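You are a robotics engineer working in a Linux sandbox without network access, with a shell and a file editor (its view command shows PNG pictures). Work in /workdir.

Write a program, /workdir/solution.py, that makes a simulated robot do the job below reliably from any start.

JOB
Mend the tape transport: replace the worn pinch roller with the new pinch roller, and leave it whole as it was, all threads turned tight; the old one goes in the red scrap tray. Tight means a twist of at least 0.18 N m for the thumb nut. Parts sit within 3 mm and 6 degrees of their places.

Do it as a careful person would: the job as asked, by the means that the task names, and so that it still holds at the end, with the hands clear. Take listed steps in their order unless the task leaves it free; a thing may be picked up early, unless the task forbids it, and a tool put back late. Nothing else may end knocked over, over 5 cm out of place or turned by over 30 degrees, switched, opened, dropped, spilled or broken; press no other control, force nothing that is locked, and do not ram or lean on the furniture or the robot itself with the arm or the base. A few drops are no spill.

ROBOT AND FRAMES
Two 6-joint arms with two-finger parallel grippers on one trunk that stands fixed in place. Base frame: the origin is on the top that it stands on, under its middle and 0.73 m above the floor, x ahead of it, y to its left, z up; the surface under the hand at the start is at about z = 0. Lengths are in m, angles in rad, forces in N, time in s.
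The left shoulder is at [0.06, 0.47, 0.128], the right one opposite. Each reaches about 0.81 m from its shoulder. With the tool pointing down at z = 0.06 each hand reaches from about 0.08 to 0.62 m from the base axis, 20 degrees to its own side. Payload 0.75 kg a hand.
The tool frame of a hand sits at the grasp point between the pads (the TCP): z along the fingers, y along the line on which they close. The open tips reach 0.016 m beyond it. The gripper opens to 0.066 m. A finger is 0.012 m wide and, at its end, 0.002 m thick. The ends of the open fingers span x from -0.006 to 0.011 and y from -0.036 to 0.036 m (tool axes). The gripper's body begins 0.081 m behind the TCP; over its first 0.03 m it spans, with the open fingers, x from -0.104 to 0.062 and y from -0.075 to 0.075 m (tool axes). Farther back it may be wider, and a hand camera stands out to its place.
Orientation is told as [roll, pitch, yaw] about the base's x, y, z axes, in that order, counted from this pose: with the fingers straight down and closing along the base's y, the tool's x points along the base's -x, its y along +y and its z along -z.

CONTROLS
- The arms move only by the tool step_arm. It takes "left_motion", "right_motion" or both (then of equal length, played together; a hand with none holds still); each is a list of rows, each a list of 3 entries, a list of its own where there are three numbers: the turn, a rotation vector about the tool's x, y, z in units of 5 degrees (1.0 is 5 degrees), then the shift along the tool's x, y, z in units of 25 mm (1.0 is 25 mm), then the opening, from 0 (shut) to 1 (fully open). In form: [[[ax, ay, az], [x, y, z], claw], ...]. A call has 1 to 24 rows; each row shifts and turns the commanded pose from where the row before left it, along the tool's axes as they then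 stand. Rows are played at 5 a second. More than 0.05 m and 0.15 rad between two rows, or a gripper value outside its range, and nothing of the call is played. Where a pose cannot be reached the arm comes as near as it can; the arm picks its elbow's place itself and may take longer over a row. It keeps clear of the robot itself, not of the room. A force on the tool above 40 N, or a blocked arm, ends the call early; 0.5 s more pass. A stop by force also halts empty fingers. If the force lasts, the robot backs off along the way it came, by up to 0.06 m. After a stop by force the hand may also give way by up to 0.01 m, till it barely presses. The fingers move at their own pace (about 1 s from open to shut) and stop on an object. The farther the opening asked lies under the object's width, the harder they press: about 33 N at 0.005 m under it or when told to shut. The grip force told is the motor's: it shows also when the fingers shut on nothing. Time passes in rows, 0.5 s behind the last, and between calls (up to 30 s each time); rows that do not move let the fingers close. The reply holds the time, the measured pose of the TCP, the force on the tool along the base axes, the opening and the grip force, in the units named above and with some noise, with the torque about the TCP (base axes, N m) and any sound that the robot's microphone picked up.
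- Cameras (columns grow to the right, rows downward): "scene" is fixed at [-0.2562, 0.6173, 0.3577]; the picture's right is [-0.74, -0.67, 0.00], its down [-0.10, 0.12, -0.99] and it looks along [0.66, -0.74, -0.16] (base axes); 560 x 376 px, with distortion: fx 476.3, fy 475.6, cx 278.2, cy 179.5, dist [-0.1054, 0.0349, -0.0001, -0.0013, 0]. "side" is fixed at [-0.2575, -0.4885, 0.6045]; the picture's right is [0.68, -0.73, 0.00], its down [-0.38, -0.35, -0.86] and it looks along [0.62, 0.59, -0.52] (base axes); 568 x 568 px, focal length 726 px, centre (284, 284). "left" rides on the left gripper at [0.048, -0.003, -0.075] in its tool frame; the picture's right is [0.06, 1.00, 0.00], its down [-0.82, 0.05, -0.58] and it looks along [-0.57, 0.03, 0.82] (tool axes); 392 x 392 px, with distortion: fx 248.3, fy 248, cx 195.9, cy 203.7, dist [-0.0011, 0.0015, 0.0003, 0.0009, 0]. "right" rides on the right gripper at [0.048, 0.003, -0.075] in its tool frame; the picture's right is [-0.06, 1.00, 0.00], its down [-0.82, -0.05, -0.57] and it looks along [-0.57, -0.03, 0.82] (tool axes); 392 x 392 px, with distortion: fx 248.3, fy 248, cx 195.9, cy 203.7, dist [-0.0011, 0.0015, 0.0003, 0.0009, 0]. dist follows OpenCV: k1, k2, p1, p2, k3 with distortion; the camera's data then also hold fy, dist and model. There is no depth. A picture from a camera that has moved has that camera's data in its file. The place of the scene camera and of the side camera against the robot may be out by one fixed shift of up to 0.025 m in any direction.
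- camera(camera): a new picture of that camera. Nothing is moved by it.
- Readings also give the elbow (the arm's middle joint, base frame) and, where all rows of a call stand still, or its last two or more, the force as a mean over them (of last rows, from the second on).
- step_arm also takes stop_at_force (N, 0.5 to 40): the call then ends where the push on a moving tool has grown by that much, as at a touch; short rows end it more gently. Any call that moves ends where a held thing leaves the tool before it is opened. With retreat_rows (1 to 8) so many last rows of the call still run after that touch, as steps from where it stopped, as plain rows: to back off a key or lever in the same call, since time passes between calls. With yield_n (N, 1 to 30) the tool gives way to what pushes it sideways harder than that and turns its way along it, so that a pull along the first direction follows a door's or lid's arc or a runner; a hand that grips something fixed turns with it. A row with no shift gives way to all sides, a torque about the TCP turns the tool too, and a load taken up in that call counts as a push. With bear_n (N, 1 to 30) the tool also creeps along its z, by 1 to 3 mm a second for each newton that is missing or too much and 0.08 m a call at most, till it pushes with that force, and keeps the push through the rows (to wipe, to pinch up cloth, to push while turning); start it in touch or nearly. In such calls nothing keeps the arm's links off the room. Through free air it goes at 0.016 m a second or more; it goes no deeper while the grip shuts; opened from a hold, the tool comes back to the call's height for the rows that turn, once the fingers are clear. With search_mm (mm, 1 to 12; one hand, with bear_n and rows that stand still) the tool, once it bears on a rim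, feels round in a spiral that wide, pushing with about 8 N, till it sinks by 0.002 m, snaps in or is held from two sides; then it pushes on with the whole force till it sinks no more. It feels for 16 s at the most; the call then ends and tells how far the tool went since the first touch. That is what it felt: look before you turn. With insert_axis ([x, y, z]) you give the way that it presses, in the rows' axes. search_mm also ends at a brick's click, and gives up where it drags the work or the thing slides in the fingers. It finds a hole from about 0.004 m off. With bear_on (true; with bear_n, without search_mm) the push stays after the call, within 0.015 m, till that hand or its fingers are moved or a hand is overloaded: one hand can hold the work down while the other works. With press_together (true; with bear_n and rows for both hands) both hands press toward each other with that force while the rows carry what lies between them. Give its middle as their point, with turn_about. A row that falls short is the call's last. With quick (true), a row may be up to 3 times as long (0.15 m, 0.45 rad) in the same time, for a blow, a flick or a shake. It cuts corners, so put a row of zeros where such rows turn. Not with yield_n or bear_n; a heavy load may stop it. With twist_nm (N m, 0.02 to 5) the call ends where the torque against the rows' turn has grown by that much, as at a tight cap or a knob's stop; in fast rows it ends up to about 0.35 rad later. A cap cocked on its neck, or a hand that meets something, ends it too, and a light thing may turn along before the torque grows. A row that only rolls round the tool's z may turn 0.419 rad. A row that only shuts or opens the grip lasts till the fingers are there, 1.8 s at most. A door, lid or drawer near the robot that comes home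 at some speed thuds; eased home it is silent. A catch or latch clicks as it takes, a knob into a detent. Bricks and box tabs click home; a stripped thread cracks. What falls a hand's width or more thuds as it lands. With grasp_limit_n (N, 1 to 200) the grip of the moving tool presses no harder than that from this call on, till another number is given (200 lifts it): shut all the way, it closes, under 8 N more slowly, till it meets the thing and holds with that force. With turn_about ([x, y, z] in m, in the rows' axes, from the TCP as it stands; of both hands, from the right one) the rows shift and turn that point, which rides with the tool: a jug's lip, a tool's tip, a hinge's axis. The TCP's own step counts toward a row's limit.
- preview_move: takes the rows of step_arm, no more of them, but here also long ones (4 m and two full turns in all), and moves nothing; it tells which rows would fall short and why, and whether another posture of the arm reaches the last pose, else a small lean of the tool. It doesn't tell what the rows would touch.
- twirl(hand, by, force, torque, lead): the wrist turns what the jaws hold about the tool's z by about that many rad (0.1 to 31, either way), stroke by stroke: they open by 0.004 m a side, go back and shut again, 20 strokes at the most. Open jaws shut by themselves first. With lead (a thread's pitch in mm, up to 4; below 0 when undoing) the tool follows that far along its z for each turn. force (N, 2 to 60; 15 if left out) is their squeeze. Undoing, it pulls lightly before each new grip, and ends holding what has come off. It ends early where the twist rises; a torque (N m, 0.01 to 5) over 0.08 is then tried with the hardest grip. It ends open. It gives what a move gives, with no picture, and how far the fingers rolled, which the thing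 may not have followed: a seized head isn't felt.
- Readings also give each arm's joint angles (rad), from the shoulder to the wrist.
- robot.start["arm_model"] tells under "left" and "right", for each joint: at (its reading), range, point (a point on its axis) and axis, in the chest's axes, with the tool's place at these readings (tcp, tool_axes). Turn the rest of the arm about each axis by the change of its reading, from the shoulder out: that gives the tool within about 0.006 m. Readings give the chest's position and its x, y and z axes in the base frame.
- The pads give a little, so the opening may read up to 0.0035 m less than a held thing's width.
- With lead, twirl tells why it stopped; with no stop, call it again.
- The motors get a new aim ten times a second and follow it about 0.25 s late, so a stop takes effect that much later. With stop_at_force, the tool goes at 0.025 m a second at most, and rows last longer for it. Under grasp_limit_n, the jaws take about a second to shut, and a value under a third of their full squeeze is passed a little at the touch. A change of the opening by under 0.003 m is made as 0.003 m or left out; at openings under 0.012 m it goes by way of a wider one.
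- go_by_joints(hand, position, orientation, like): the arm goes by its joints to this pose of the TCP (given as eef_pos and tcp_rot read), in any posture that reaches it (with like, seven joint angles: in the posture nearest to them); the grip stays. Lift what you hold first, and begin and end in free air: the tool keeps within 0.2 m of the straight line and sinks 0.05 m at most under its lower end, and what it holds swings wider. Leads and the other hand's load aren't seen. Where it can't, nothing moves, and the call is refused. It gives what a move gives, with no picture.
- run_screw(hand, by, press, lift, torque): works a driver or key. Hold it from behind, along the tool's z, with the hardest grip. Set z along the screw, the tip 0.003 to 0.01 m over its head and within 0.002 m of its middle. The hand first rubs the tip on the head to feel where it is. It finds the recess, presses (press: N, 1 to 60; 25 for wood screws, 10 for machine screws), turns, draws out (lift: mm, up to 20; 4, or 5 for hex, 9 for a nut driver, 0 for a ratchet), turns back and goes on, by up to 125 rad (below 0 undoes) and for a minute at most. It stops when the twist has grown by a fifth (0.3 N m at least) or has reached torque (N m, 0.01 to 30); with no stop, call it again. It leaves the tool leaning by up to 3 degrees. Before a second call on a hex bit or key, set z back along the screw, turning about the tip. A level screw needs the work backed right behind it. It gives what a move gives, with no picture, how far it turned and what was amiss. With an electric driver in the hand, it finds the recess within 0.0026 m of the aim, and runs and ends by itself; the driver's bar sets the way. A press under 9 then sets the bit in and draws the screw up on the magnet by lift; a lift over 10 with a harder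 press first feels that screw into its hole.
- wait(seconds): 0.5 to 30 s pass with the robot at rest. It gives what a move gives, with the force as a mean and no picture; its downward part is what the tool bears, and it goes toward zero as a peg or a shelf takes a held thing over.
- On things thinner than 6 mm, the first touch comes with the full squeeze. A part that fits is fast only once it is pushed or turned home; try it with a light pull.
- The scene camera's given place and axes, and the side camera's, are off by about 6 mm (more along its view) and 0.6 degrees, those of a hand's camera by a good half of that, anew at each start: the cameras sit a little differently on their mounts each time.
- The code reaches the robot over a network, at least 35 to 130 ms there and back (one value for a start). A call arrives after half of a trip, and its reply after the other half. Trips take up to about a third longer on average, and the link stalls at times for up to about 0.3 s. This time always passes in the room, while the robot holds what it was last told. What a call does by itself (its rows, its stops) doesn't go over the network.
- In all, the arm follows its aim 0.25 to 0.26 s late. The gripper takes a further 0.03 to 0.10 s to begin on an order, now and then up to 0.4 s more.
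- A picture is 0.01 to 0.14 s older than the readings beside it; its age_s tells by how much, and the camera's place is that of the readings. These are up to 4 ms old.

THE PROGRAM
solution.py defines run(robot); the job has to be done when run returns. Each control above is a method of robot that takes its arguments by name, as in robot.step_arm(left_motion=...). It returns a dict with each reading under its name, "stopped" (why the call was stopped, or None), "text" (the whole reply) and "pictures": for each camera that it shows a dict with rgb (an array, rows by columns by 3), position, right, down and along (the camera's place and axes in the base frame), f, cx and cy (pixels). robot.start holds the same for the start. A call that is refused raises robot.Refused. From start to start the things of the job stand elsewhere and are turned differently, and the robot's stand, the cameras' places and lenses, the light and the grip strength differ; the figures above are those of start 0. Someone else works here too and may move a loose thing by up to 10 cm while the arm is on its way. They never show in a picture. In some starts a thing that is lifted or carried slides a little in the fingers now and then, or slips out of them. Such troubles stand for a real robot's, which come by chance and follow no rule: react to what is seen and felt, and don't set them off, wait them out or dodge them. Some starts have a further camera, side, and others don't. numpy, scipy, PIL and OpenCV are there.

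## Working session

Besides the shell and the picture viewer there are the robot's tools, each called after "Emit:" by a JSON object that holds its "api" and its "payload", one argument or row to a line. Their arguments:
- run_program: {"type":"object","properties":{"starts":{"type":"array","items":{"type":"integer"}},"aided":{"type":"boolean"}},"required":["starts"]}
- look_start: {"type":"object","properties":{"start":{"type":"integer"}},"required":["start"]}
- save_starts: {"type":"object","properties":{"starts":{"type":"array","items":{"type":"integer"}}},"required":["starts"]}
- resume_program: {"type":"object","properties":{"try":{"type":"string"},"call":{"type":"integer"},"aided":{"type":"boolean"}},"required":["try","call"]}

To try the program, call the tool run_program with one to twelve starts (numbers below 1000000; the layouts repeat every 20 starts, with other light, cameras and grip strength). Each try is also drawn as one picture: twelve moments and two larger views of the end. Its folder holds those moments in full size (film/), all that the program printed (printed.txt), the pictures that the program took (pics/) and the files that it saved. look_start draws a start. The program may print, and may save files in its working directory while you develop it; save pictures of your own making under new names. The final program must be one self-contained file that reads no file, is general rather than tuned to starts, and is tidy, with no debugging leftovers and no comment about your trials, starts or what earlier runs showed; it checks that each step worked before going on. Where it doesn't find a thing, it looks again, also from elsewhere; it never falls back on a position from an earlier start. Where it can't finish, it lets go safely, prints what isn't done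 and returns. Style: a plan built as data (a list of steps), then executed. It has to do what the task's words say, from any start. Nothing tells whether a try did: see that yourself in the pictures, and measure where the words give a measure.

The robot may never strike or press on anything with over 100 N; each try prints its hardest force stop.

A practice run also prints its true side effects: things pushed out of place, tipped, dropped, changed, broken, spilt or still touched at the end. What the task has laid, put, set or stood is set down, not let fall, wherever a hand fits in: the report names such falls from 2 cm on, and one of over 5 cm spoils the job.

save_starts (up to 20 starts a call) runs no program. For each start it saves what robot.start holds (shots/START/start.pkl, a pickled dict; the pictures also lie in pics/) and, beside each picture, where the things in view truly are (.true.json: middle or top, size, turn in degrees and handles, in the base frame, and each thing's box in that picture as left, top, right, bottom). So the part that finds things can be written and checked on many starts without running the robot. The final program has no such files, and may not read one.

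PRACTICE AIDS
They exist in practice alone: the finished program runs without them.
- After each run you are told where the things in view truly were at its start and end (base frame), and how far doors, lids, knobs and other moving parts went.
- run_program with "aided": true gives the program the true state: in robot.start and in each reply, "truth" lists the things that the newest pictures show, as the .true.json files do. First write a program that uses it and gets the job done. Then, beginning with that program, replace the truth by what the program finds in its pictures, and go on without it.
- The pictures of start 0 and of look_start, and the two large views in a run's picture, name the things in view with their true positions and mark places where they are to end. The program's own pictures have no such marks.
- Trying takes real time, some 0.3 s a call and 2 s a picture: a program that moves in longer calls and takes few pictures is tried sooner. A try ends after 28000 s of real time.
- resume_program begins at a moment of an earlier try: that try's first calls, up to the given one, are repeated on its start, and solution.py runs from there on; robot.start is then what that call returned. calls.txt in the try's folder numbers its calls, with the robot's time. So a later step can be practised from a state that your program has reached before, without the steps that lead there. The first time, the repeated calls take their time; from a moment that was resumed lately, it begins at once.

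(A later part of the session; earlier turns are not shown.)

```bash
cd /workdir; cat src/b_vision.py
```

```text
# ---------------------------------------------------------------- pictures

TIP = 0.0164
STILL = spread(1e-6, 1e-6)


class Fingers(Body):
    """The edges near both fingertips, each with the dark finger on its left."""

    def __init__(self, opening):
        super().__init__("fingers", [Disc(0, 0, 0, 0, 0)])
        lines = []
        for side in (-1, 1):
            y = side * opening / 2
            for start, way, steps, sense in (
                    ((0.0086, y, TIP), (-1, 0, 0), np.linspace(0.002, 0.0075, 8), 1),
                    ((-0.00086, y, TIP), (-0.2255, side * 0.03, -1), np.linspace(0.002, 0.016, 10), 1),
                    ((0.0086, y + side * 0.0033, TIP), (0.253, side * 0.251, -1), np.linspace(0.002, 0.012, 10), -1)):
                lines.append(np.c_[start + np.outer(steps, way), np.tile(way, (len(steps), 1)) * -side * sense])
        self.lines = np.vstack(lines)

    def edges(self, eye, frame):
        return self.lines


class Fit:
    """Poses fitted to a picture: the camera's first, then one for each group of bodies."""

    def __init__(self, frames, covariance, surprise, pixels, hits, owners):
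        self.frames, self.covariance = frames, covariance
        self.pixels, self.hits, self.owners = pixels, hits, owners
        self.support = hits.sum() / max(len(hits), 1)
        self.merit = 2 * hits.sum() - len(hits) - surprise


class View:
    """One picture of a hand camera, whose pose in the base frame is `camera`."""

    def __init__(self, picture):
        self.rgb = picture["rgb"]
        self.image = cv2.GaussianBlur(self.rgb.astype(np.float32), (0, 0), 0.7)
        self.focal = np.array([picture["f"], picture.get("fy", picture["f"])])
        self.centre = np.array([picture["cx"], picture["cy"]])
        self.dist = np.array(picture.get("dist", np.zeros(5)), float)
        axes = np.array([picture["right"], picture["down"], picture["along"]]).T
        self.camera = pose(picture["position"], turn(turn_vector(axes)))
        self.free = np.ones(self.rgb.shape[:2], bool)

    def project(self, points, camera=None):
        seen = carry(inv(self.camera if camera is None else camera), points)
        x, y = (seen[..., i] / np.maximum(seen[..., 2], 1e-3) for i in (0, 1))
        k1, k2, p1, p2, k3 = self.dist
        r2 = np.minimum(x * x + y * y, 4)
        gain = 1 + r2 * (k1 + r2 * (k2 + r2 * k3))
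        pixels = np.stack([x * gain + 2 * p1 * x * y + p2 * (r2 + 2 * x * x),
                           y * gain + 2 * p2 * x * y + p1 * (r2 + 2 * y * y)], -1)
        return np.clip(self.centre + self.focal * pixels, -3000, 3000)

    def shows(self, pixels):
        height, width = self.free.shape
        u, v = pixels[..., 0], pixels[..., 1]
        inside = (u > 2) & (v > 2) & (u < width - 3) & (v < height - 3)
        return inside & self.free[np.where(inside, v, 0).astype(int), np.where(inside, u, 0).astype(int)]

    def sample(self, pixels):
        pixels = np.asarray(pixels, np.float32)
        return cv2.remap(self.image, pixels[..., 0], pixels[..., 1], cv2.INTER_LINEAR,
                         borderMode=cv2.BORDER_REPLICATE)

    def hide_fingers(self, mount, opening):
        covered = np.zeros(self.free.shape, np.uint8)
        finger = [(0.0095, 0, TIP), (-0.001, 0, TIP), (0.009, 0.002, TIP), (-0.001, 0.002, TIP),
                  (-0.021, 0.001, -0.06), (-0.021, 0.022, -0.06), (0.023, 0.002, -0.04), (0.023, 0.017, -0.04)]
        knuckle = [(x, y, z) for x, z in ((0.02, -0.034), (0.033, -0.044), (0.03, -0.052), (0.0, -0.06))
                   for y in (0.002, 0.03)]
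        for side in (-1, 1):
            for corners in (finger, knuckle):
                outline = self.project((np.array(corners) + (0, opening / 2, 0)) * (1, side, 1), mount)
                cv2.fillConvexPoly(covered, cv2.convexHull(outline.astype(np.int32)), 1)
        self.free = cv2.dilate(covered, np.ones((7, 7))) == 0

    def crossings(self, pixels, normals, reach, dark_to_light=False):
        """Offsets and strengths of the colour steps along each normal."""
        offsets = np.arange(-reach - 1.5, reach + 1.6, 0.5)
        along = normals[:, ::-1] * (-1, 1)
        line = pixels[:, None] + offsets[:, None] * normals[:, None]
        profile = sum(self.sample(line + t * along[:, None]) for t in (-1.5, 0, 1.5)) / 3
        change = profile[:, 4:] - profile[:, :-4]
        grey = change.mean(2)
        if dark_to_light:
            size = np.maximum(grey, 0)
        else:
            size = np.sqrt(grey ** 2 + 1.5 * ((change - grey[..., None]) ** 2).sum(2))
        before, here, after = size[:, :-2], size[:, 1:-1], size[:, 2:]
        strength = here / (2 * np.sqrt(profile[:, 3:-3].mean(2) + 6))
        strength *= (here >= before) & (here > after) & (strength > 0.3)
        fine = np.clip(0.25 * (before - after) / np.minimum(before - 2 * here + after, -1e-6), -0.5, 0.5)
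        return offsets[3:-3] + fine, np.minimum(strength, 1.5)

    def outline(self, groups, others, frames):
        """The edges that the picture should show, and the number of the group that each belongs to."""
        eye = frames[0][:3, 3]
        placed = [(owner, body, frames[owner] @ inv(group[0].frame) @ body.frame)
                  for owner, group in enumerate(groups, 1) for body in group]
        edges = [body.edges(eye, frame) for _, body, frame in placed]
        owners = np.repeat([owner for owner, _, _ in placed], [len(found) for found in edges])
        edges = np.vstack(edges)
        seen = self.shows(self.project(edges[:, :3], frames[0]))
        for _, body, frame in placed + [(0, body, body.frame) for body in others]:
            seen[seen] = ~body.hides(eye, edges[seen, :3], frame)
        return edges[seen], owners[seen]

    def align(self, groups, others, covariance, reaches, start=0.0, **options):
        """Shifts the camera and each group of bodies until their edges lie on the picture's."""
        def shifted():
            return [nudged(frame, change) for frame, change in zip(guess, drift.reshape(-1, 6))]

        guess = [self.camera] + [group[0].frame for group in groups]
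        prior, drift = inv(covariance), np.zeros(len(covariance)) + start
        for reach in reaches:
            frames = shifted()
            edges, owners = self.outline(groups, others, frames)
            if len(edges) < 8:
                return Fit(guess, covariance, 0, np.zeros((0, 2)), np.zeros(0, bool), np.zeros(0, int))
            points = edges[:, :3]
            pixels = self.project(points, frames[0])
            along = self.project(points + 1e-5 * edges[:, 3:], frames[0]) - pixels
            normals = along[:, ::-1] * (1, -1) / (norm(along, axis=1, keepdims=True) + 1e-12)
            offsets, strength = self.crossings(pixels, normals, reach, **options)
            pull = np.stack([((self.project(points + 1e-5 * e, frames[0]) - pixels) * normals).sum(1) / 1e-5
                             for e in np.eye(3)], 1)
            slope = np.hstack([np.c_[pull, np.cross(points - frame[:3, 3], pull)] * ((owners == i)[:, None] if i else -1)
                               for i, frame in enumerate(frames)])
            change = np.zeros(len(drift))
            for scale in np.geomspace(0.6 * reach, max(0.7, reach / 6), 6):
                weights = strength * np.exp(-0.5 * ((offsets - (slope @ change)[:, None]) / scale) ** 2)
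                total = weights.sum(1)
                aim = (weights * offsets).sum(1) / (total + 1e-9)
                trust = total / (total + 0.15) / max(scale, 1.2) ** 2
                information = slope.T @ (trust[:, None] * slope) + prior
                change = np.linalg.solve(information, slope.T @ (trust * aim) - prior @ drift)
            drift = drift + change
        return Fit(shifted(), inv(information), drift @ prior @ drift,
                   pixels + normals * (slope @ change)[:, None], total > 0.2, owners)

    def search(self, groups, others, covariance, tries, reaches=(12, 7, 4, 3), **options):
        """The best of several fits that begin at poses scattered about the guess."""
        scatter = np.random.default_rng(0).multivariate_normal(np.zeros(len(covariance)), covariance, tries)
        fits = [self.align(groups, others, covariance, (4, 3), **options)]
        fits += [self.align(groups, others, covariance, reaches, start * (i > 0), **options)
                 for i, start in enumerate(scatter)]
        return max(fits, key=lambda fit: fit.merit)

    def locate(self, body, others, doubt, tries=1, reaches=(7, 4, 3)):
        """Fits one body while the camera stays."""
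        others = [other for other in others if other is not body]
        return self.search([[body]], others, block_diag(STILL, doubt), tries, reaches)

    def edge_map(self, grid, height, blur):
        """The edges on a level plane, as complex numbers at twice their normals' angles."""
        pixels = self.project(np.dstack([grid, np.full(grid.shape[:2], height)]))
        image = self.sample(pixels)
        change = np.gradient(image, axis=0) + 1j * np.gradient(image, axis=1)
        grey = change.mean(2)
        field = grey ** 2 + 1.5 * ((change - grey[..., None]) ** 2).sum(2)
        strength = np.clip(np.sqrt(np.abs(field) / (image.mean(2) + 6)) - 0.15, 0, 0.6)
        field *= strength * self.shows(pixels) / (np.abs(field) + 1e-9)
        return cv2.GaussianBlur(field.real, (0, 0), blur) + 1j * cv2.GaussianBlur(field.imag, (0, 0), blur)

    def sweep(self, faces, centre, span, yaws, cell, blur):
        """Places (x, y, yaw) near the centre where the top faces, as (shape, height), match; best first."""
        axis = np.arange(-span, span, cell)
        grid = np.stack(np.meshgrid(centre[0] + axis, centre[1] + axis, indexing="ij"), -1)
        scores = np.zeros((len(yaws), len(axis), len(axis)))
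        for shape, height in faces:
            field, rim = self.edge_map(grid, height, blur), shape.edges(np.r_[shape.middle, 1.0])
            half = int(norm(rim[:, :2], axis=1).max() / cell) + 2
            for score, yaw in zip(scores, yaws):
                spots, ways = (np.exp(1j * yaw) * (rim[:, i] + 1j * rim[:, i + 1]) for i in (0, 3))
                stencil = np.zeros((2 * half + 1, 2 * half + 1), complex)
                cells = [half - np.round(part / cell).astype(int) for part in (spots.real, spots.imag)]
                np.add.at(stencil, tuple(cells), -np.conj(ways) ** 2)
                score += fftconvolve(field, stencil, "same").real
        peaks = np.argwhere((scores == maximum_filter(scores, (3, 9, 9))) & (scores > 0.25 * scores.max()))
        peaks = peaks[np.argsort(-scores[tuple(peaks.T)])]
        return [(*grid[i, j], yaws[k]) for k, i, j in peaks[:40]]

    def colour(self, points, others):
        """Median colour of those points that can be seen, or None."""
        pixels = self.project(points)
        seen = self.shows(pixels)
        for body in others:
            seen &= ~body.hides(self.camera[:3, 3], points, body.frame)
        return np.median(self.sample(pixels[seen][None])[0], 0) if seen.sum() > 5 else None
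```

```bash
cd /workdir; cat src/c_arm.py
```

```text
# ---------------------------------------------------------------- arms

JOINTS = [0, 1, 3, 4, 5, 6]
FULL_OPENING = 0.066
DEAD_BAND = np.array([0.003, 0.0175, 0.0075, 0.003, 0.004, 0.003])
STIFFNESS = np.array([43, 265, 227, 10.4, 37, 10.4])
WRIST_LIMIT, HAND_LENGTH, FULL_STRETCH = 3.0, 0.2, 0.596
WANDER = spread(0.0007, 0.003)


class Arm:
    """One arm with soft joints, steered in the base frame.

    Its `errors` are learnt from its pictures: offsets of the joints, of the tool and of the arm's
    foot, and a remainder that holds only near the present pose.
    """

    def __init__(self, robot, side):
        self.robot, self.side = robot, side
        start = robot.start
        model = start["arm_model"][side]
        chest = pose(start["chest position"], np.array(start["chest axes"], float).T)
        self.zero = np.array(model["at"])[JOINTS]
        self.limits = np.array(model["range"])[JOINTS]
        self.axes = np.array(model["axis"])[JOINTS] @ chest[:3, :3].T
        self.axes /= norm(self.axes, axis=1, keepdims=True)
        self.pivots = carry(chest, np.array(model["point"])[JOINTS])
        self.home = chest @ pose(model["tcp"], turn(turn_vector(np.array(model["tool_axes"]).T)))
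        self.roll_sense = np.sign(self.axes[5] @ self.home[:3, 2])
        self.note(start)
        self.told_mount = self.mount = inv(self.told) @ View(start["pictures"][side]).camera
        self.errors, self.strain = np.zeros(24), np.zeros(6)
        self.acquainted, self.board_colour = False, None
        self.claw = min(1.0, self.opening / FULL_OPENING)

    # kinematics

    def forward(self, joints):
        """The tool's pose and its Jacobian, as the robot reckons them."""
        frame, axes, pivots = np.eye(4), [], []
        for axis, pivot, angle in zip(self.axes, self.pivots, joints - self.zero):
            axes.append(frame[:3, :3] @ axis)
            pivots.append(carry(frame, pivot))
            rotation = turn(axis * angle)
            frame = frame @ pose(pivot - rotation @ pivot, rotation)
        frame = frame @ self.home
        return frame, np.c_[np.cross(axes, frame[:3, 3] - pivots), axes].T

    def true_pose(self, joints, errors=None):
        """The same with the errors allowed for."""
        errors = self.errors if errors is None else errors
        frame, jacobian = self.forward(joints + errors[:6])
        foot, tool = nudged(np.eye(4), errors[12:18]), nudged(np.eye(4), errors[6:12])
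        return nudged(foot @ frame @ tool, errors[18:]), jacobian

    @staticmethod
    def solve(model, goal, joints):
        """Joints at which model(joints) is the goal, and whether they were found."""
        for _ in range(40):
            frame, jacobian = model(joints)
            miss = difference(goal, frame)
            if np.abs(miss).max() < 1e-5:
                return joints, True
            step = np.linalg.solve(jacobian.T @ jacobian + 1e-5 * np.eye(6), jacobian.T @ miss)
            joints = joints + step * min(1, 0.3 / np.abs(step).max())
        return joints, False

    @property
    def frame(self):
        return self.true_pose(self.joints)[0]

    # readings

    def note(self, reply):
        self.reply = reply
        axes = Rotation.from_euler("xyz", reply[self.side + "_tcp_rot"]).as_matrix() @ DOWN
        self.told = pose(reply[self.side + "_eef_pos"], axes)
        self.joints = self.solve(self.forward, self.told, np.array(reply[self.side + "_joint angles"])[JOINTS])[0]
        self.opening = reply[self.side + "_gripper_width"]

    def first_doubt(self):
        """Covariance of the errors before any picture."""
        joints = 0.03 ** 2 * np.eye(6)
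        shift = self.forward(self.joints)[1][:3]
        gain = joints @ shift.T @ inv(shift @ joints @ shift.T + 0.007 ** 2 * np.eye(3))
        return block_diag(joints - gain @ shift @ joints, spread(0.0004, 0.006), spread(0.0015, 0.003), WANDER)

    def picture(self):
        view = View(self.robot.camera(camera=self.side)["pictures"][self.side])
        joints = self.solve(self.forward, view.camera @ inv(self.told_mount), self.joints)[0]
        self.joints, self.strain = joints, self.strain + self.joints - joints
        if self.mount is self.told_mount and self.opening > FULL_OPENING - 0.002:
            self.find_fingers(view)
        view.arm, view.camera = self, self.frame @ self.mount
        view.hide_fingers(self.mount, self.opening)
        return view

    def find_fingers(self, view):
        """Measures where the camera truly sits against the fingertips."""
        view.camera = self.told_mount
        fit = view.search([[Fingers(self.opening)]], [], block_diag(spread(0.003, 1e-5), STILL), 6, dark_to_light=True)
        if fit.support > 0.8:
            self.mount = fit.frames[0]

    def camera_slope(self):
        """How the camera's pose changes with each of the errors."""
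        camera = self.frame @ self.mount
        return np.stack([difference(self.true_pose(self.joints, self.errors + 1e-5 * e)[0] @ self.mount, camera)
                         for e in np.eye(24)], 1) / 1e-5

    # motion

    def play(self, track, touching=False, force=0.0, boldness=1.0, roll_step=0.415, **options):
        """Leads the joints through the track, pushing each through its dead band first.

        The track holds joint angles, and plain numbers where the opening is to change. With a force the
        hand also bears up (or down, below zero) on its way. Returns whether it was played to its end.
        """
        began = last = self.joints
        asked, rows = self.forward(last + self.strain)[0], []
        strain, moving = np.clip(self.strain, -DEAD_BAND, DEAD_BAND), np.zeros(6)
        bend = self.true_pose(self.joints)[1][2] * force / STIFFNESS * (0, 1, 1, 0, 0, 0)
        for entry in [last] * bool(norm(strain - self.strain) > 0.003 and not force) + list(track):
            if np.isscalar(entry):
                self.claw = float(np.clip(entry / FULL_OPENING, 0, 1))
                rows.append([[0, 0, 0], [0, 0, 0], self.claw])
                continue
            way = entry - last
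            if way[5] and not way[:5].any():
                goal = asked @ pose(axes=turn((0, 0, way[5] * self.roll_sense)))
                shift, angle = np.zeros(3), np.array([0, 0, way[5] * self.roll_sense])
                parts = np.ceil(abs(way[5]) / roll_step)
            else:
                push = np.clip(np.abs(way) / 0.001, 0, 1)
                strain = strain + boldness * push * (np.sign(way) * DEAD_BAND - strain)
                moving = np.where(push > 0.5, np.sign(way), moving)
                goal = self.forward(entry + strain + bend)[0]
                step = inv(asked) @ goal
                shift, angle = step[:3, 3], turn_vector(step[:3, :3])
                parts = max(1, np.ceil(norm(shift) / 0.049), np.ceil(norm(angle) / 0.148))
            for i in range(int(parts)):
                rows.append([(np.degrees(angle / parts) / 5).tolist(),
                             (turn(-angle * i / parts) @ shift / parts / 0.025).tolist(), self.claw])
            asked, last = goal, entry
        for first in range(0, len(rows), 24):
            self.note(self.robot.step_arm(**{self.side + "_motion": rows[first:first + 24]}, **options))
            if self.reply["stopped"]:
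                self.strain = np.zeros(6)
                return False
        self.strain = self.solve(self.forward, asked, last)[0] - self.joints
        if not touching:
            slid = (np.abs(self.joints - began) > 0.002) & (moving != 0)
            self.strain = np.where(slid, moving * DEAD_BAND, np.clip(self.strain, -DEAD_BAND, DEAD_BAND))
        return True

    def reach(self, goal, near=None):
        """Joints that put the tool at the goal."""
        joints, reached = self.solve(self.true_pose, goal, self.joints if near is None else near)
        if not reached:
            raise Trouble(f"the {self.side} arm cannot reach {goal[:3, 3].round(3)}")
        return joints

    def stretch(self, frame):
        """Distance from the shoulder to the wrist when the fingers work on something at this place."""
        return norm(frame[:3, 3] + (0, 0, HAND_LENGTH + 0.035) - self.pivots[1])

    def drawn_in(self, goal):
        """The goal, moved level toward the shoulder as far as it lies out of reach."""
        offset = goal[:3, 3] + (0, 0, HAND_LENGTH) - self.pivots[1]
        share = np.sqrt(max(FULL_STRETCH ** 2 - offset[2] ** 2, 0.01)) / norm(offset[:2])
        return nudged(goal, np.r_[offset[:2] * min(0, share - 1), np.zeros(4)])

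    def wrist_for(self, goal):
        """The wrist's angle at the goal, counted anticlockwise from above."""
        bearing, bearing_now = (np.arctan2(*(frame[:2, 3] - self.pivots[0, :2])[::-1]) for frame in (goal, self.frame))
        return wrapped(self.wrist + yaw_of(goal) - yaw_of(self.frame) - bearing + bearing_now)

    def track(self, legs):
        """Joints, row by row, along straight legs given as (tool pose, speed)."""
        frame, joints, track = self.frame, self.joints, []
        for goal, speed in legs:
            goal = self.drawn_in(goal)
            shift, swing = goal[:3, 3] - frame[:3, 3], wrapped(yaw_of(goal) - yaw_of(frame))
            wrist = self.reach(hand(*goal[:3, 3], yaw_of(frame)), joints)[5] - self.roll_sense * swing
            swing += self.roll_sense * (wrist - wrapped(wrist))
            lean = turn_vector(turn((0, 0, -swing)) @ goal[:3, :3] @ frame[:3, :3].T)
            count = max(1, int(np.ceil(max(norm(shift) / (0.2 * speed), (abs(swing) + norm(lean)) / 0.135))))
            steps = np.ones(count) if count < 3 else np.r_[0.5, np.ones(count - 1), 0.4, 0.1]
            for part in np.cumsum(steps) / steps.sum():
                axes = turn((0, 0, part * swing)) @ turn(part * lean) @ frame[:3, :3]
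                joints = self.reach(pose(frame[:3, 3] + part * shift, axes), joints)
                joints[5] = np.clip(joints[5], -WRIST_LIMIT, WRIST_LIMIT)
                track.append(joints)
            frame = goal
        return track

    def move(self, *legs, opening=None, **options):
        if opening is not None:
            self.claw = float(np.clip(opening / FULL_OPENING, 0, 1))
        track = self.track(legs)
        return self.play(track + track[-1:], **options)

    def settle(self, goal, within, height_within=0.0015, point=(0, 0, 0), lever=0.03):
        """Trims a point of the tool onto its goal, mostly with the joints that stick least.

        The lever is how far from that point a turn about the upright matters.
        """
        weights = np.array([1, 1, within / height_within, 0.04, 0.04, 1.5 * lever])
        for attempt in range(5):
            frame, jacobian = self.true_pose(self.joints)
            miss = difference(goal @ pose(point), frame @ pose(point))
            if (norm(miss[:2]) < within and abs(miss[2]) < height_within and norm(miss[3:5]) < 0.025
                    and abs(miss[5]) * lever < within):
                return
            jacobian[:3] += np.cross(jacobian[3:].T, frame[:3, :3] @ point).T
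            options = []
            for used in ([0, 4, 5], [0, 1, 4, 5], [0, 1, 2, 3, 4, 5]):
                step = np.zeros(6)
                step[used] = np.linalg.lstsq(weights[:, None] * jacobian[:, used], weights * miss, rcond=None)[0]
                options.append((norm(weights * (miss - jacobian @ step)) + 0.6 * within * len(used), step))
            step = min(options, key=lambda option: option[0])[1]
            if not self.play([self.joints + 0.9 * step], boldness=0.9 ** attempt):
                return

    def rolled(self, angle, joints=None):
        """The joints with the wrist alone set to this angle."""
        return np.r_[(self.joints if joints is None else joints)[:5], -self.roll_sense * angle]

    @property
    def wrist(self):
        return -self.roll_sense * self.joints[5]

    def twist(self, lead):
        """Sets the wrist's aim this far ahead of where it stands, which makes a known torque."""
        rows = [[[0, 0, np.degrees(-lead - self.strain[5] * self.roll_sense) / 5], [0, 0, 0], self.claw]]
        aim = self.rolled(self.wrist + lead)[5]
        self.note(self.robot.step_arm(**{self.side + "_motion": rows + [[[0, 0, 0], [0, 0, 0], self.claw]] * 2}))
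        self.strain[5] = 0 if self.reply["stopped"] else aim - self.joints[5]

    def grip(self, opening):
        return self.play([opening], touching=True)
```

```bash
cd /workdir; cat src/d_world.py
```

```text
# ---------------------------------------------------------------- the things

BOARD_TOP, DECK_TOP, STUD_TOP, POST_STEP, POST_TOP, TRAY_FLOOR = 0.009, 0.045, 0.122, 0.065, 0.071, 0.004
STUDS = {"left": (0.0, 0.082), "right": (0.0, -0.082)}
POST = (-0.014, -0.028)


class Part(Body):
    """A part that slides onto upright pins of the deck.

    `seat` is its place there, `entries` the heights at which it meets the pins and their steps,
    `width` what the grip reads on it, and `tips` how high above its underside the fingertips take it.
    """

    def __init__(self, name, shapes, tint, seat, entries, width, tips=0.003):
        super().__init__(name, shapes, tint)
        self.seat, self.entries, self.width, self.tips = level(*seat), entries, width, tips
        self.holes = np.array([(0, 0, 0)] if self.round else [(*stud, 0) for stud in STUDS.values()])
        self.untouched = True


def make_deck():
    shapes = [Box(0, 0, 0.1493, 0.239, 0.011, 0.0447, 0.006),
              Box(0.015, 0.030, 0.016, 0.058, DECK_TOP, 0.060, drawn=False),
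              Disc(0.009, POST[1], 0.003, DECK_TOP, 0.072, drawn=False),
              Disc(*POST, 0.004, DECK_TOP, POST_STEP, drawn=False),
              Disc(*POST, 0.0025, POST_STEP, POST_TOP, drawn=False)]
    for side in (-1, 1):
        shapes += [Disc(0.0527, side * 0.085, 0.0181, DECK_TOP, 0.0505),
                   Disc(0.0527, side * 0.085, 0.004, 0.0505, 0.063, drawn=False),
                   Disc(0.065, side * 0.110, 0.0032, DECK_TOP, 0.046),
                   Disc(-0.065, side * 0.110, 0.0032, DECK_TOP, 0.046)]
    for stud in STUDS.values():
        shapes += [Disc(*stud, 0.0107, DECK_TOP, 0.052),
                   Disc(*stud, 0.007, 0.052, 0.076, drawn=False),
                   Disc(*stud, 0.011, 0.076, 0.081),
                   Disc(*stud, 0.003, 0.081, STUD_TOP)]
    return Body("tape transport", shapes)


def make_tray():
    walls = [Box(side * 0.039, 0, 0.003, 0.081, 0, 0.021, drawn=False) for side in (-1, 1)]
    walls += [Box(0, side * 0.039, 0.081, 0.003, 0, 0.021, drawn=False) for side in (-1, 1)]
    floor = Box(0, 0, 0.08, 0.08, 0, TRAY_FLOOR, drawn=False)
    return Body("scrap tray", [floor, Rim(0, 0, 0.082, 0.082, 0.001, 0.0215, 0.004)] + walls, (0.77, 0.24))


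def make_parts():
    def holes(top):
        return [Disc(*stud, 0.0038, top - 0.001, top) for stud in STUDS.values()]

    cover = [Box(0, 0, 0.0557, 0.2075, 0, 0.0124)] + holes(0.0124)
    shield = [Box(0, 0, 0.0514, 0.2, 0, 0.0043), Box(0, 0, 0.0074, 0.0695, 0.0043, 0.0147, 0.01)] + holes(0.0043)
    roller = [Disc(0, 0, 0.017, 0, 0.0163, (0.0087,))]
    nut = [Disc(0, 0, 0.01365, 0.0044, 0.0144, (0.0031,))]
    spacer = [Disc(0, 0, 0.0091, 0, 0.0142, (0.0036,))]
    parts = [Part("cover", cover, (-0.1, 0.2), (0, 0, 0.099), [STUD_TOP], 0.055),
             Part("shield", shield, (0.35, -0.35), (0, 0, 0.081), [STUD_TOP], 0.0074, 0.0065),
             Part("cap", [Disc(0, 0, 0.012, 0, 0.0103)], (-0.1, 0.15), (*POST, POST_STEP), [POST_TOP], 0.023, 0.0025),
             Part("worn roller", roller, (0.15, -0.1), (*POST, 0.048), [POST_TOP, POST_STEP], 0.0328),
             Part("new roller", roller, (-0.25, 0.45), (*POST, 0.048), [POST_TOP, POST_STEP], 0.0325)]
    for side, stud in STUDS.items():
        parts += [Part(f"{side} nut", nut, (0.2, -0.7), (*stud, 0.111), [STUD_TOP], 0.0269),
                  Part(f"{side} spacer", spacer, (-0.75, 1.0), (*stud, 0.085), [STUD_TOP], 0.0168)]
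    return {part.name: part for part in parts}


class World:
    """What is believed about the arms and the things, kept up to date from the pictures.

    `doubt` is the covariance of the left arm's errors, the right arm's, and the poses of board and deck.
    """

    BLOCKS = {"left": slice(0, 24), "right": slice(24, 48)}
    FIXED, DECK = slice(48, 60), slice(54, 60)

    def __init__(self, arms):
        self.arms, self.last_seen = arms, {}
        self.board = Body("board", [Box(0, 0, 0.32, 0.66, 0, BOARD_TOP, 0.012)])
        self.deck, self.tray, self.parts = make_deck(), make_tray(), make_parts()
        for part in self.parts.values():
            if part.name != "new roller":
                part.carrier, part.local = self.deck, part.seat
        self.doubt = block_diag(*[arm.first_doubt() for arm in arms.values()], np.zeros((12, 12)))

    def bodies(self):
        things = [self.tray, *self.parts.values()]
        return [self.board, self.deck] + [thing for thing in things if thing.carrier is not None]

    def held_by(self, arm):
        return next((part for part in self.parts.values() if part.carrier is arm), None)

    def is_loose(self, body):
        return body.carrier is self.board

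    def loosen(self, block, doubt):
        self.doubt[block, block] += doubt

    def shake_deck(self, shift):
        """Allows for the deck having slid about this far on the board."""
        self.loosen(self.DECK, spread((shift, shift, 0), (0, 0, 8 * shift)))

    # the camera against board and deck

    def forget_remainder(self, arm):
        """The arm's local error fades as it moves away from where it last looked."""
        gone = norm(difference(arm.frame, self.last_seen.get(arm.side, arm.frame)) * np.repeat([1, 0.1], 3))
        keep, block = 0.9 * np.exp(-gone / 0.1), slice(self.BLOCKS[arm.side].stop - 6, self.BLOCKS[arm.side].stop)
        fade = np.ones(60)
        fade[block] = keep
        arm.errors[18:] *= keep
        self.doubt *= np.outer(fade, fade)
        self.loosen(block, (1 - keep ** 2) * WANDER)
        self.last_seen[arm.side] = arm.frame

    def slope(self, arm):
        slope = np.zeros((18, 60))
        slope[:6, self.BLOCKS[arm.side]], slope[6:, self.FIXED] = arm.camera_slope(), np.eye(12)
        return slope

    def fit_scene(self, view, arm, tries, reaches=(12, 7, 4, 3)):
        """Fits camera, board and deck together."""
        whole = [self.deck] + [part for part in self.parts.values() if part.carrier is self.deck and part.untouched]
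        others = [body for body in self.bodies()[1:] if body not in whole]
        slope = self.slope(arm)
        return view.search([[self.board], whole], others, slope @ self.doubt @ slope.T, tries, reaches)

    @staticmethod
    def convincing(fit):
        on_deck = fit.hits[fit.owners == 2]
        return fit.hits.sum() >= 20 and fit.support > 0.6 and (len(on_deck) < 30 or on_deck.mean() > 0.6)

    def learn(self, view, arm, fit):
        slope = self.slope(arm)
        before = slope @ self.doubt @ slope.T
        gain = self.doubt @ slope.T @ inv(before)
        self.doubt = self.doubt - gain @ (before - fit.covariance) @ gain.T
        self.doubt = (self.doubt + self.doubt.T) / 2
        for _ in range(3):
            now = arm.frame @ arm.mount, self.board.frame, self.deck.frame
            change = gain @ np.concatenate([difference(*pair) for pair in zip(fit.frames, now)])
            for side, block in self.BLOCKS.items():
                self.arms[side].errors += change[block]
            for body, shift in zip((self.board, self.deck), change[self.FIXED].reshape(2, 6)):
                body.put(nudged(body.frame, shift))
        view.camera = arm.frame @ arm.mount

    def look(self, arm):
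        """Takes a picture and learns from it. The view is `puzzling` if it shows something else than expected."""
        self.forget_remainder(arm)
        self.shake_deck(0.0002)
        view = arm.picture()
        fit = self.fit_scene(view, arm, 1 if arm.acquainted else 20)
        if not self.convincing(fit) and len(fit.hits) >= 30:
            doubt = self.doubt.copy()
            self.shake_deck(0.006)
            self.loosen(slice(self.BLOCKS[arm.side].stop - 6, self.BLOCKS[arm.side].stop), 9 * WANDER)
            fit = self.fit_scene(view, arm, 20, (20, 12, 7, 4, 3))
            if not self.convincing(fit):
                self.doubt = doubt
        view.puzzling = len(fit.hits) >= 30 and not self.convincing(fit)
        if self.convincing(fit):
            self.learn(view, arm, fit)
            arm.acquainted = True
        return view

    def find_transport(self, view, arm):
        """Searches a whole picture for the transport on its board. Returns whether it is there."""
        cover = self.parts["cover"]
        faces = [(self.board.shapes[0], BOARD_TOP), (self.deck.shapes[0], DECK_TOP),
                 (cover.shapes[0], cover.seat[2, 3] + cover.height)]
        together = np.kron(np.ones((2, 2)), spread((0.015, 0.015, 0.001), (0.002, 0.002, 0.06)))
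        self.doubt[self.FIXED, self.FIXED] = together + block_diag(STILL, spread((0.001, 0.001, 1e-4), (1e-3, 1e-3, 0.005)))
        fits = []
        for x, y, yaw in view.sweep(faces, (0.35, 0), 0.5, np.radians(np.arange(-60, 61, 5)), 0.004, 1.5)[:6]:
            for body in (self.board, self.deck):
                body.put(level(x, y, 0, yaw))
            fits.append((self.fit_scene(view, arm, 4, (20, 12, 7, 4, 3)), self.deck.frame))
        fit, frame = max(fits, key=lambda pair: pair[0].merit, default=(None, None))
        if fit is None or fit.support < 0.7 or fit.hits[fit.owners == 2].sum() < 100:
            return False
        for body in (self.board, self.deck):
            body.put(frame)
        self.learn(view, arm, fit)
        return True

    # single things

    def floors(self, thing):
        """The bodies that the thing could lie on, with the heights of their tops over the table."""
        flat = [body for body in self.bodies() if not body.round and body is not thing
                and body.carrier not in self.arms.values()]
        return [(body, (inv(self.board.frame) @ body.frame)[2, 3] + body.shapes[0].top) for body in flat]

    def floor_at(self, thing, x, y):
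        """Height of what the thing would lie on at this place of the board's frame."""
        def over(body):
            point = carry(inv(body.frame) @ self.board.frame, (x, y, 0))
            return np.all(np.abs(point[:2]) < body.shapes[0].high[:2])

        return max([top for body, top in self.floors(thing) if over(body)], default=0.0)

    def ways_to_lie(self, thing, x, y, yaw, floor):
        """Poses, in the board's frame and each with its doubt, of a thing seen there at that level."""
        flat = spread((0.004, 0.004, 0.0006), (0.004, 0.004, 0.001 if thing.round else 0.06))
        ways = [(level(x, y, floor, yaw), flat)] if abs(self.floor_at(thing, x, y) - floor) < 0.002 else []
        beyond = np.abs((x, y)) - self.board.face.high[:2]
        if thing.round and floor == BOARD_TOP and -0.008 < beyond.max() < thing.radius:
            outward = np.r_[np.sign((x, y)) * (beyond == beyond.max()), 0]
            lean = np.arcsin(min(0.8, BOARD_TOP / (1.3 * thing.radius)))
            axes = turn(np.cross((0, 0, 1), outward) * lean)
            ways.append((pose((x, y, thing.radius * np.sin(lean)) - axes[:, 2] * (1, 1, 0) * thing.height, axes),
                         spread((0.004, 0.004, 0.0015), (0.03, 0.03, 0.001)) + spread(0, 0.1 * np.abs(outward[[1, 0, 2]]))))
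        return ways

    def looks_like(self, view, thing, frame):
        """Whether the colour at this pose is the thing's."""
        points = carry(self.board.frame, self.board.top_points((0.3, 0.5, 0.7, 0.9)))
        board = view.colour(points[norm(points - frame[:3, 3], axis=1) > 1.2 * thing.radius], self.bodies()[1:])
        colour = view.colour(carry(frame, thing.top_points((0.7, 0.85))), [body for body in self.bodies() if body is not thing])
        if board is not None:
            view.arm.board_colour = board
        if colour is None or view.arm.board_colour is None:
            return colour is not None
        ratio = np.log((colour + 3) / (view.arm.board_colour + 3))
        self.ratio = ratio
        return norm(ratio[[0, 2]] - ratio[1] - thing.tint) < 0.55

    def accept(self, view, thing, fits):
        """Takes over the best of the fits that show the thing lying loose. Returns whether there is one."""
        for fit in sorted(fits, key=lambda fit: -fit.merit):
            inside = carry(fit.frames[1], thing.top_points((0, 0.3, 0.6)) * (1, 1, 0) + (0, 0, 0.003))
            clash = any(body.distance(inside).min() < -0.001 for body in self.bodies()
                        if body is not thing and not self.is_loose(body))
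            if fit.support > 0.72 and fit.hits.sum() >= 28 and not clash and self.looks_like(view, thing, fit.frames[1]):
                thing.put(fit.frames[1], self.board)
                return True
        return False

    def refit(self, view, thing):
        """Looks for a loose thing just where it is thought to lie."""
        lean = 0.03 if tilt_of(inv(self.board.frame) @ thing.frame) > 0.1 else 0.003
        doubt = spread((0.004, 0.004, 0.0005), (lean, lean, 0.001 if thing.round else 0.05))
        return any(self.accept(view, thing, [view.locate(thing, self.bodies(), doubt, tries)]) for tries in (2, 12))

    def find(self, view, thing, centre, span):
        """Searches the picture for a loose thing, within the span of a point of the base frame."""
        known, back = (thing.carrier, thing.local), inv(self.board.frame)
        yaws = [0.0] if thing.round else yaw_of(thing.frame) + np.radians(np.arange(-90, 90, 5))
        fits = []
        floors = {0.0, BOARD_TOP}
        if isinstance(thing, Part) and not thing.untouched:
            floors |= {round(top, 3) for _, top in self.floors(thing)}
        for floor in floors:
            face = [(thing.face, self.board.frame[2, 3] + floor + thing.face.top)]
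            ways = []
            for x, y, yaw in view.sweep(face, centre, span, yaws, 0.0015 if thing.round else 0.003, 1.0):
                x, y, _ = carry(back, (x, y, floor))
                ways += self.ways_to_lie(thing, x, y, yaw - yaw_of(self.board.frame), floor)
            for frame, doubt in ways[:6]:
                thing.put(self.board.frame @ frame, self.board)
                fits.append(view.locate(thing, self.bodies(), doubt, 2))
        thing.carrier, thing.local = known
        return self.accept(view, thing, fits)

    def refit_held(self, view, arm, part):
        """Measures how the part sits in the fingers. Returns whether it was seen there."""
        if any(rider.carrier is part for rider in self.parts.values()):
            return True
        for slide, swing, tries in ((0.0015, 0.01 if part.round else 0.03, 2), (0.005, 0.2, 40)):
            doubt = spread((slide, 0.0003, slide), (0.004, swing, 0.001 if part.round else 0.006), arm.frame)
            fit = view.locate(part, self.bodies(), doubt, tries)
            if fit.support > (0.8 if tries == 2 else 0.7) and fit.hits.sum() >= 14:
                part.put(fit.frames[1], arm)
                return True
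        return False

    def gap_to_seat(self, view, part):
        """How far above its seat a part on the pins is seen, or None where it is not seen."""
        part.put(self.deck.frame @ part.seat, self.deck)
        doubt = spread((0.0006, 0.0006, 0.005), (0.01, 0.01, 0.001) if part.round else (0.04, 0.01, 0.006), part.frame)
        fit = view.locate(part, self.bodies(), doubt, 12)
        if fit.support < 0.7 or fit.hits.sum() < 14:
            return None
        return carry(inv(part.frame) @ fit.frames[1], part.holes)[:, 2].max()
```

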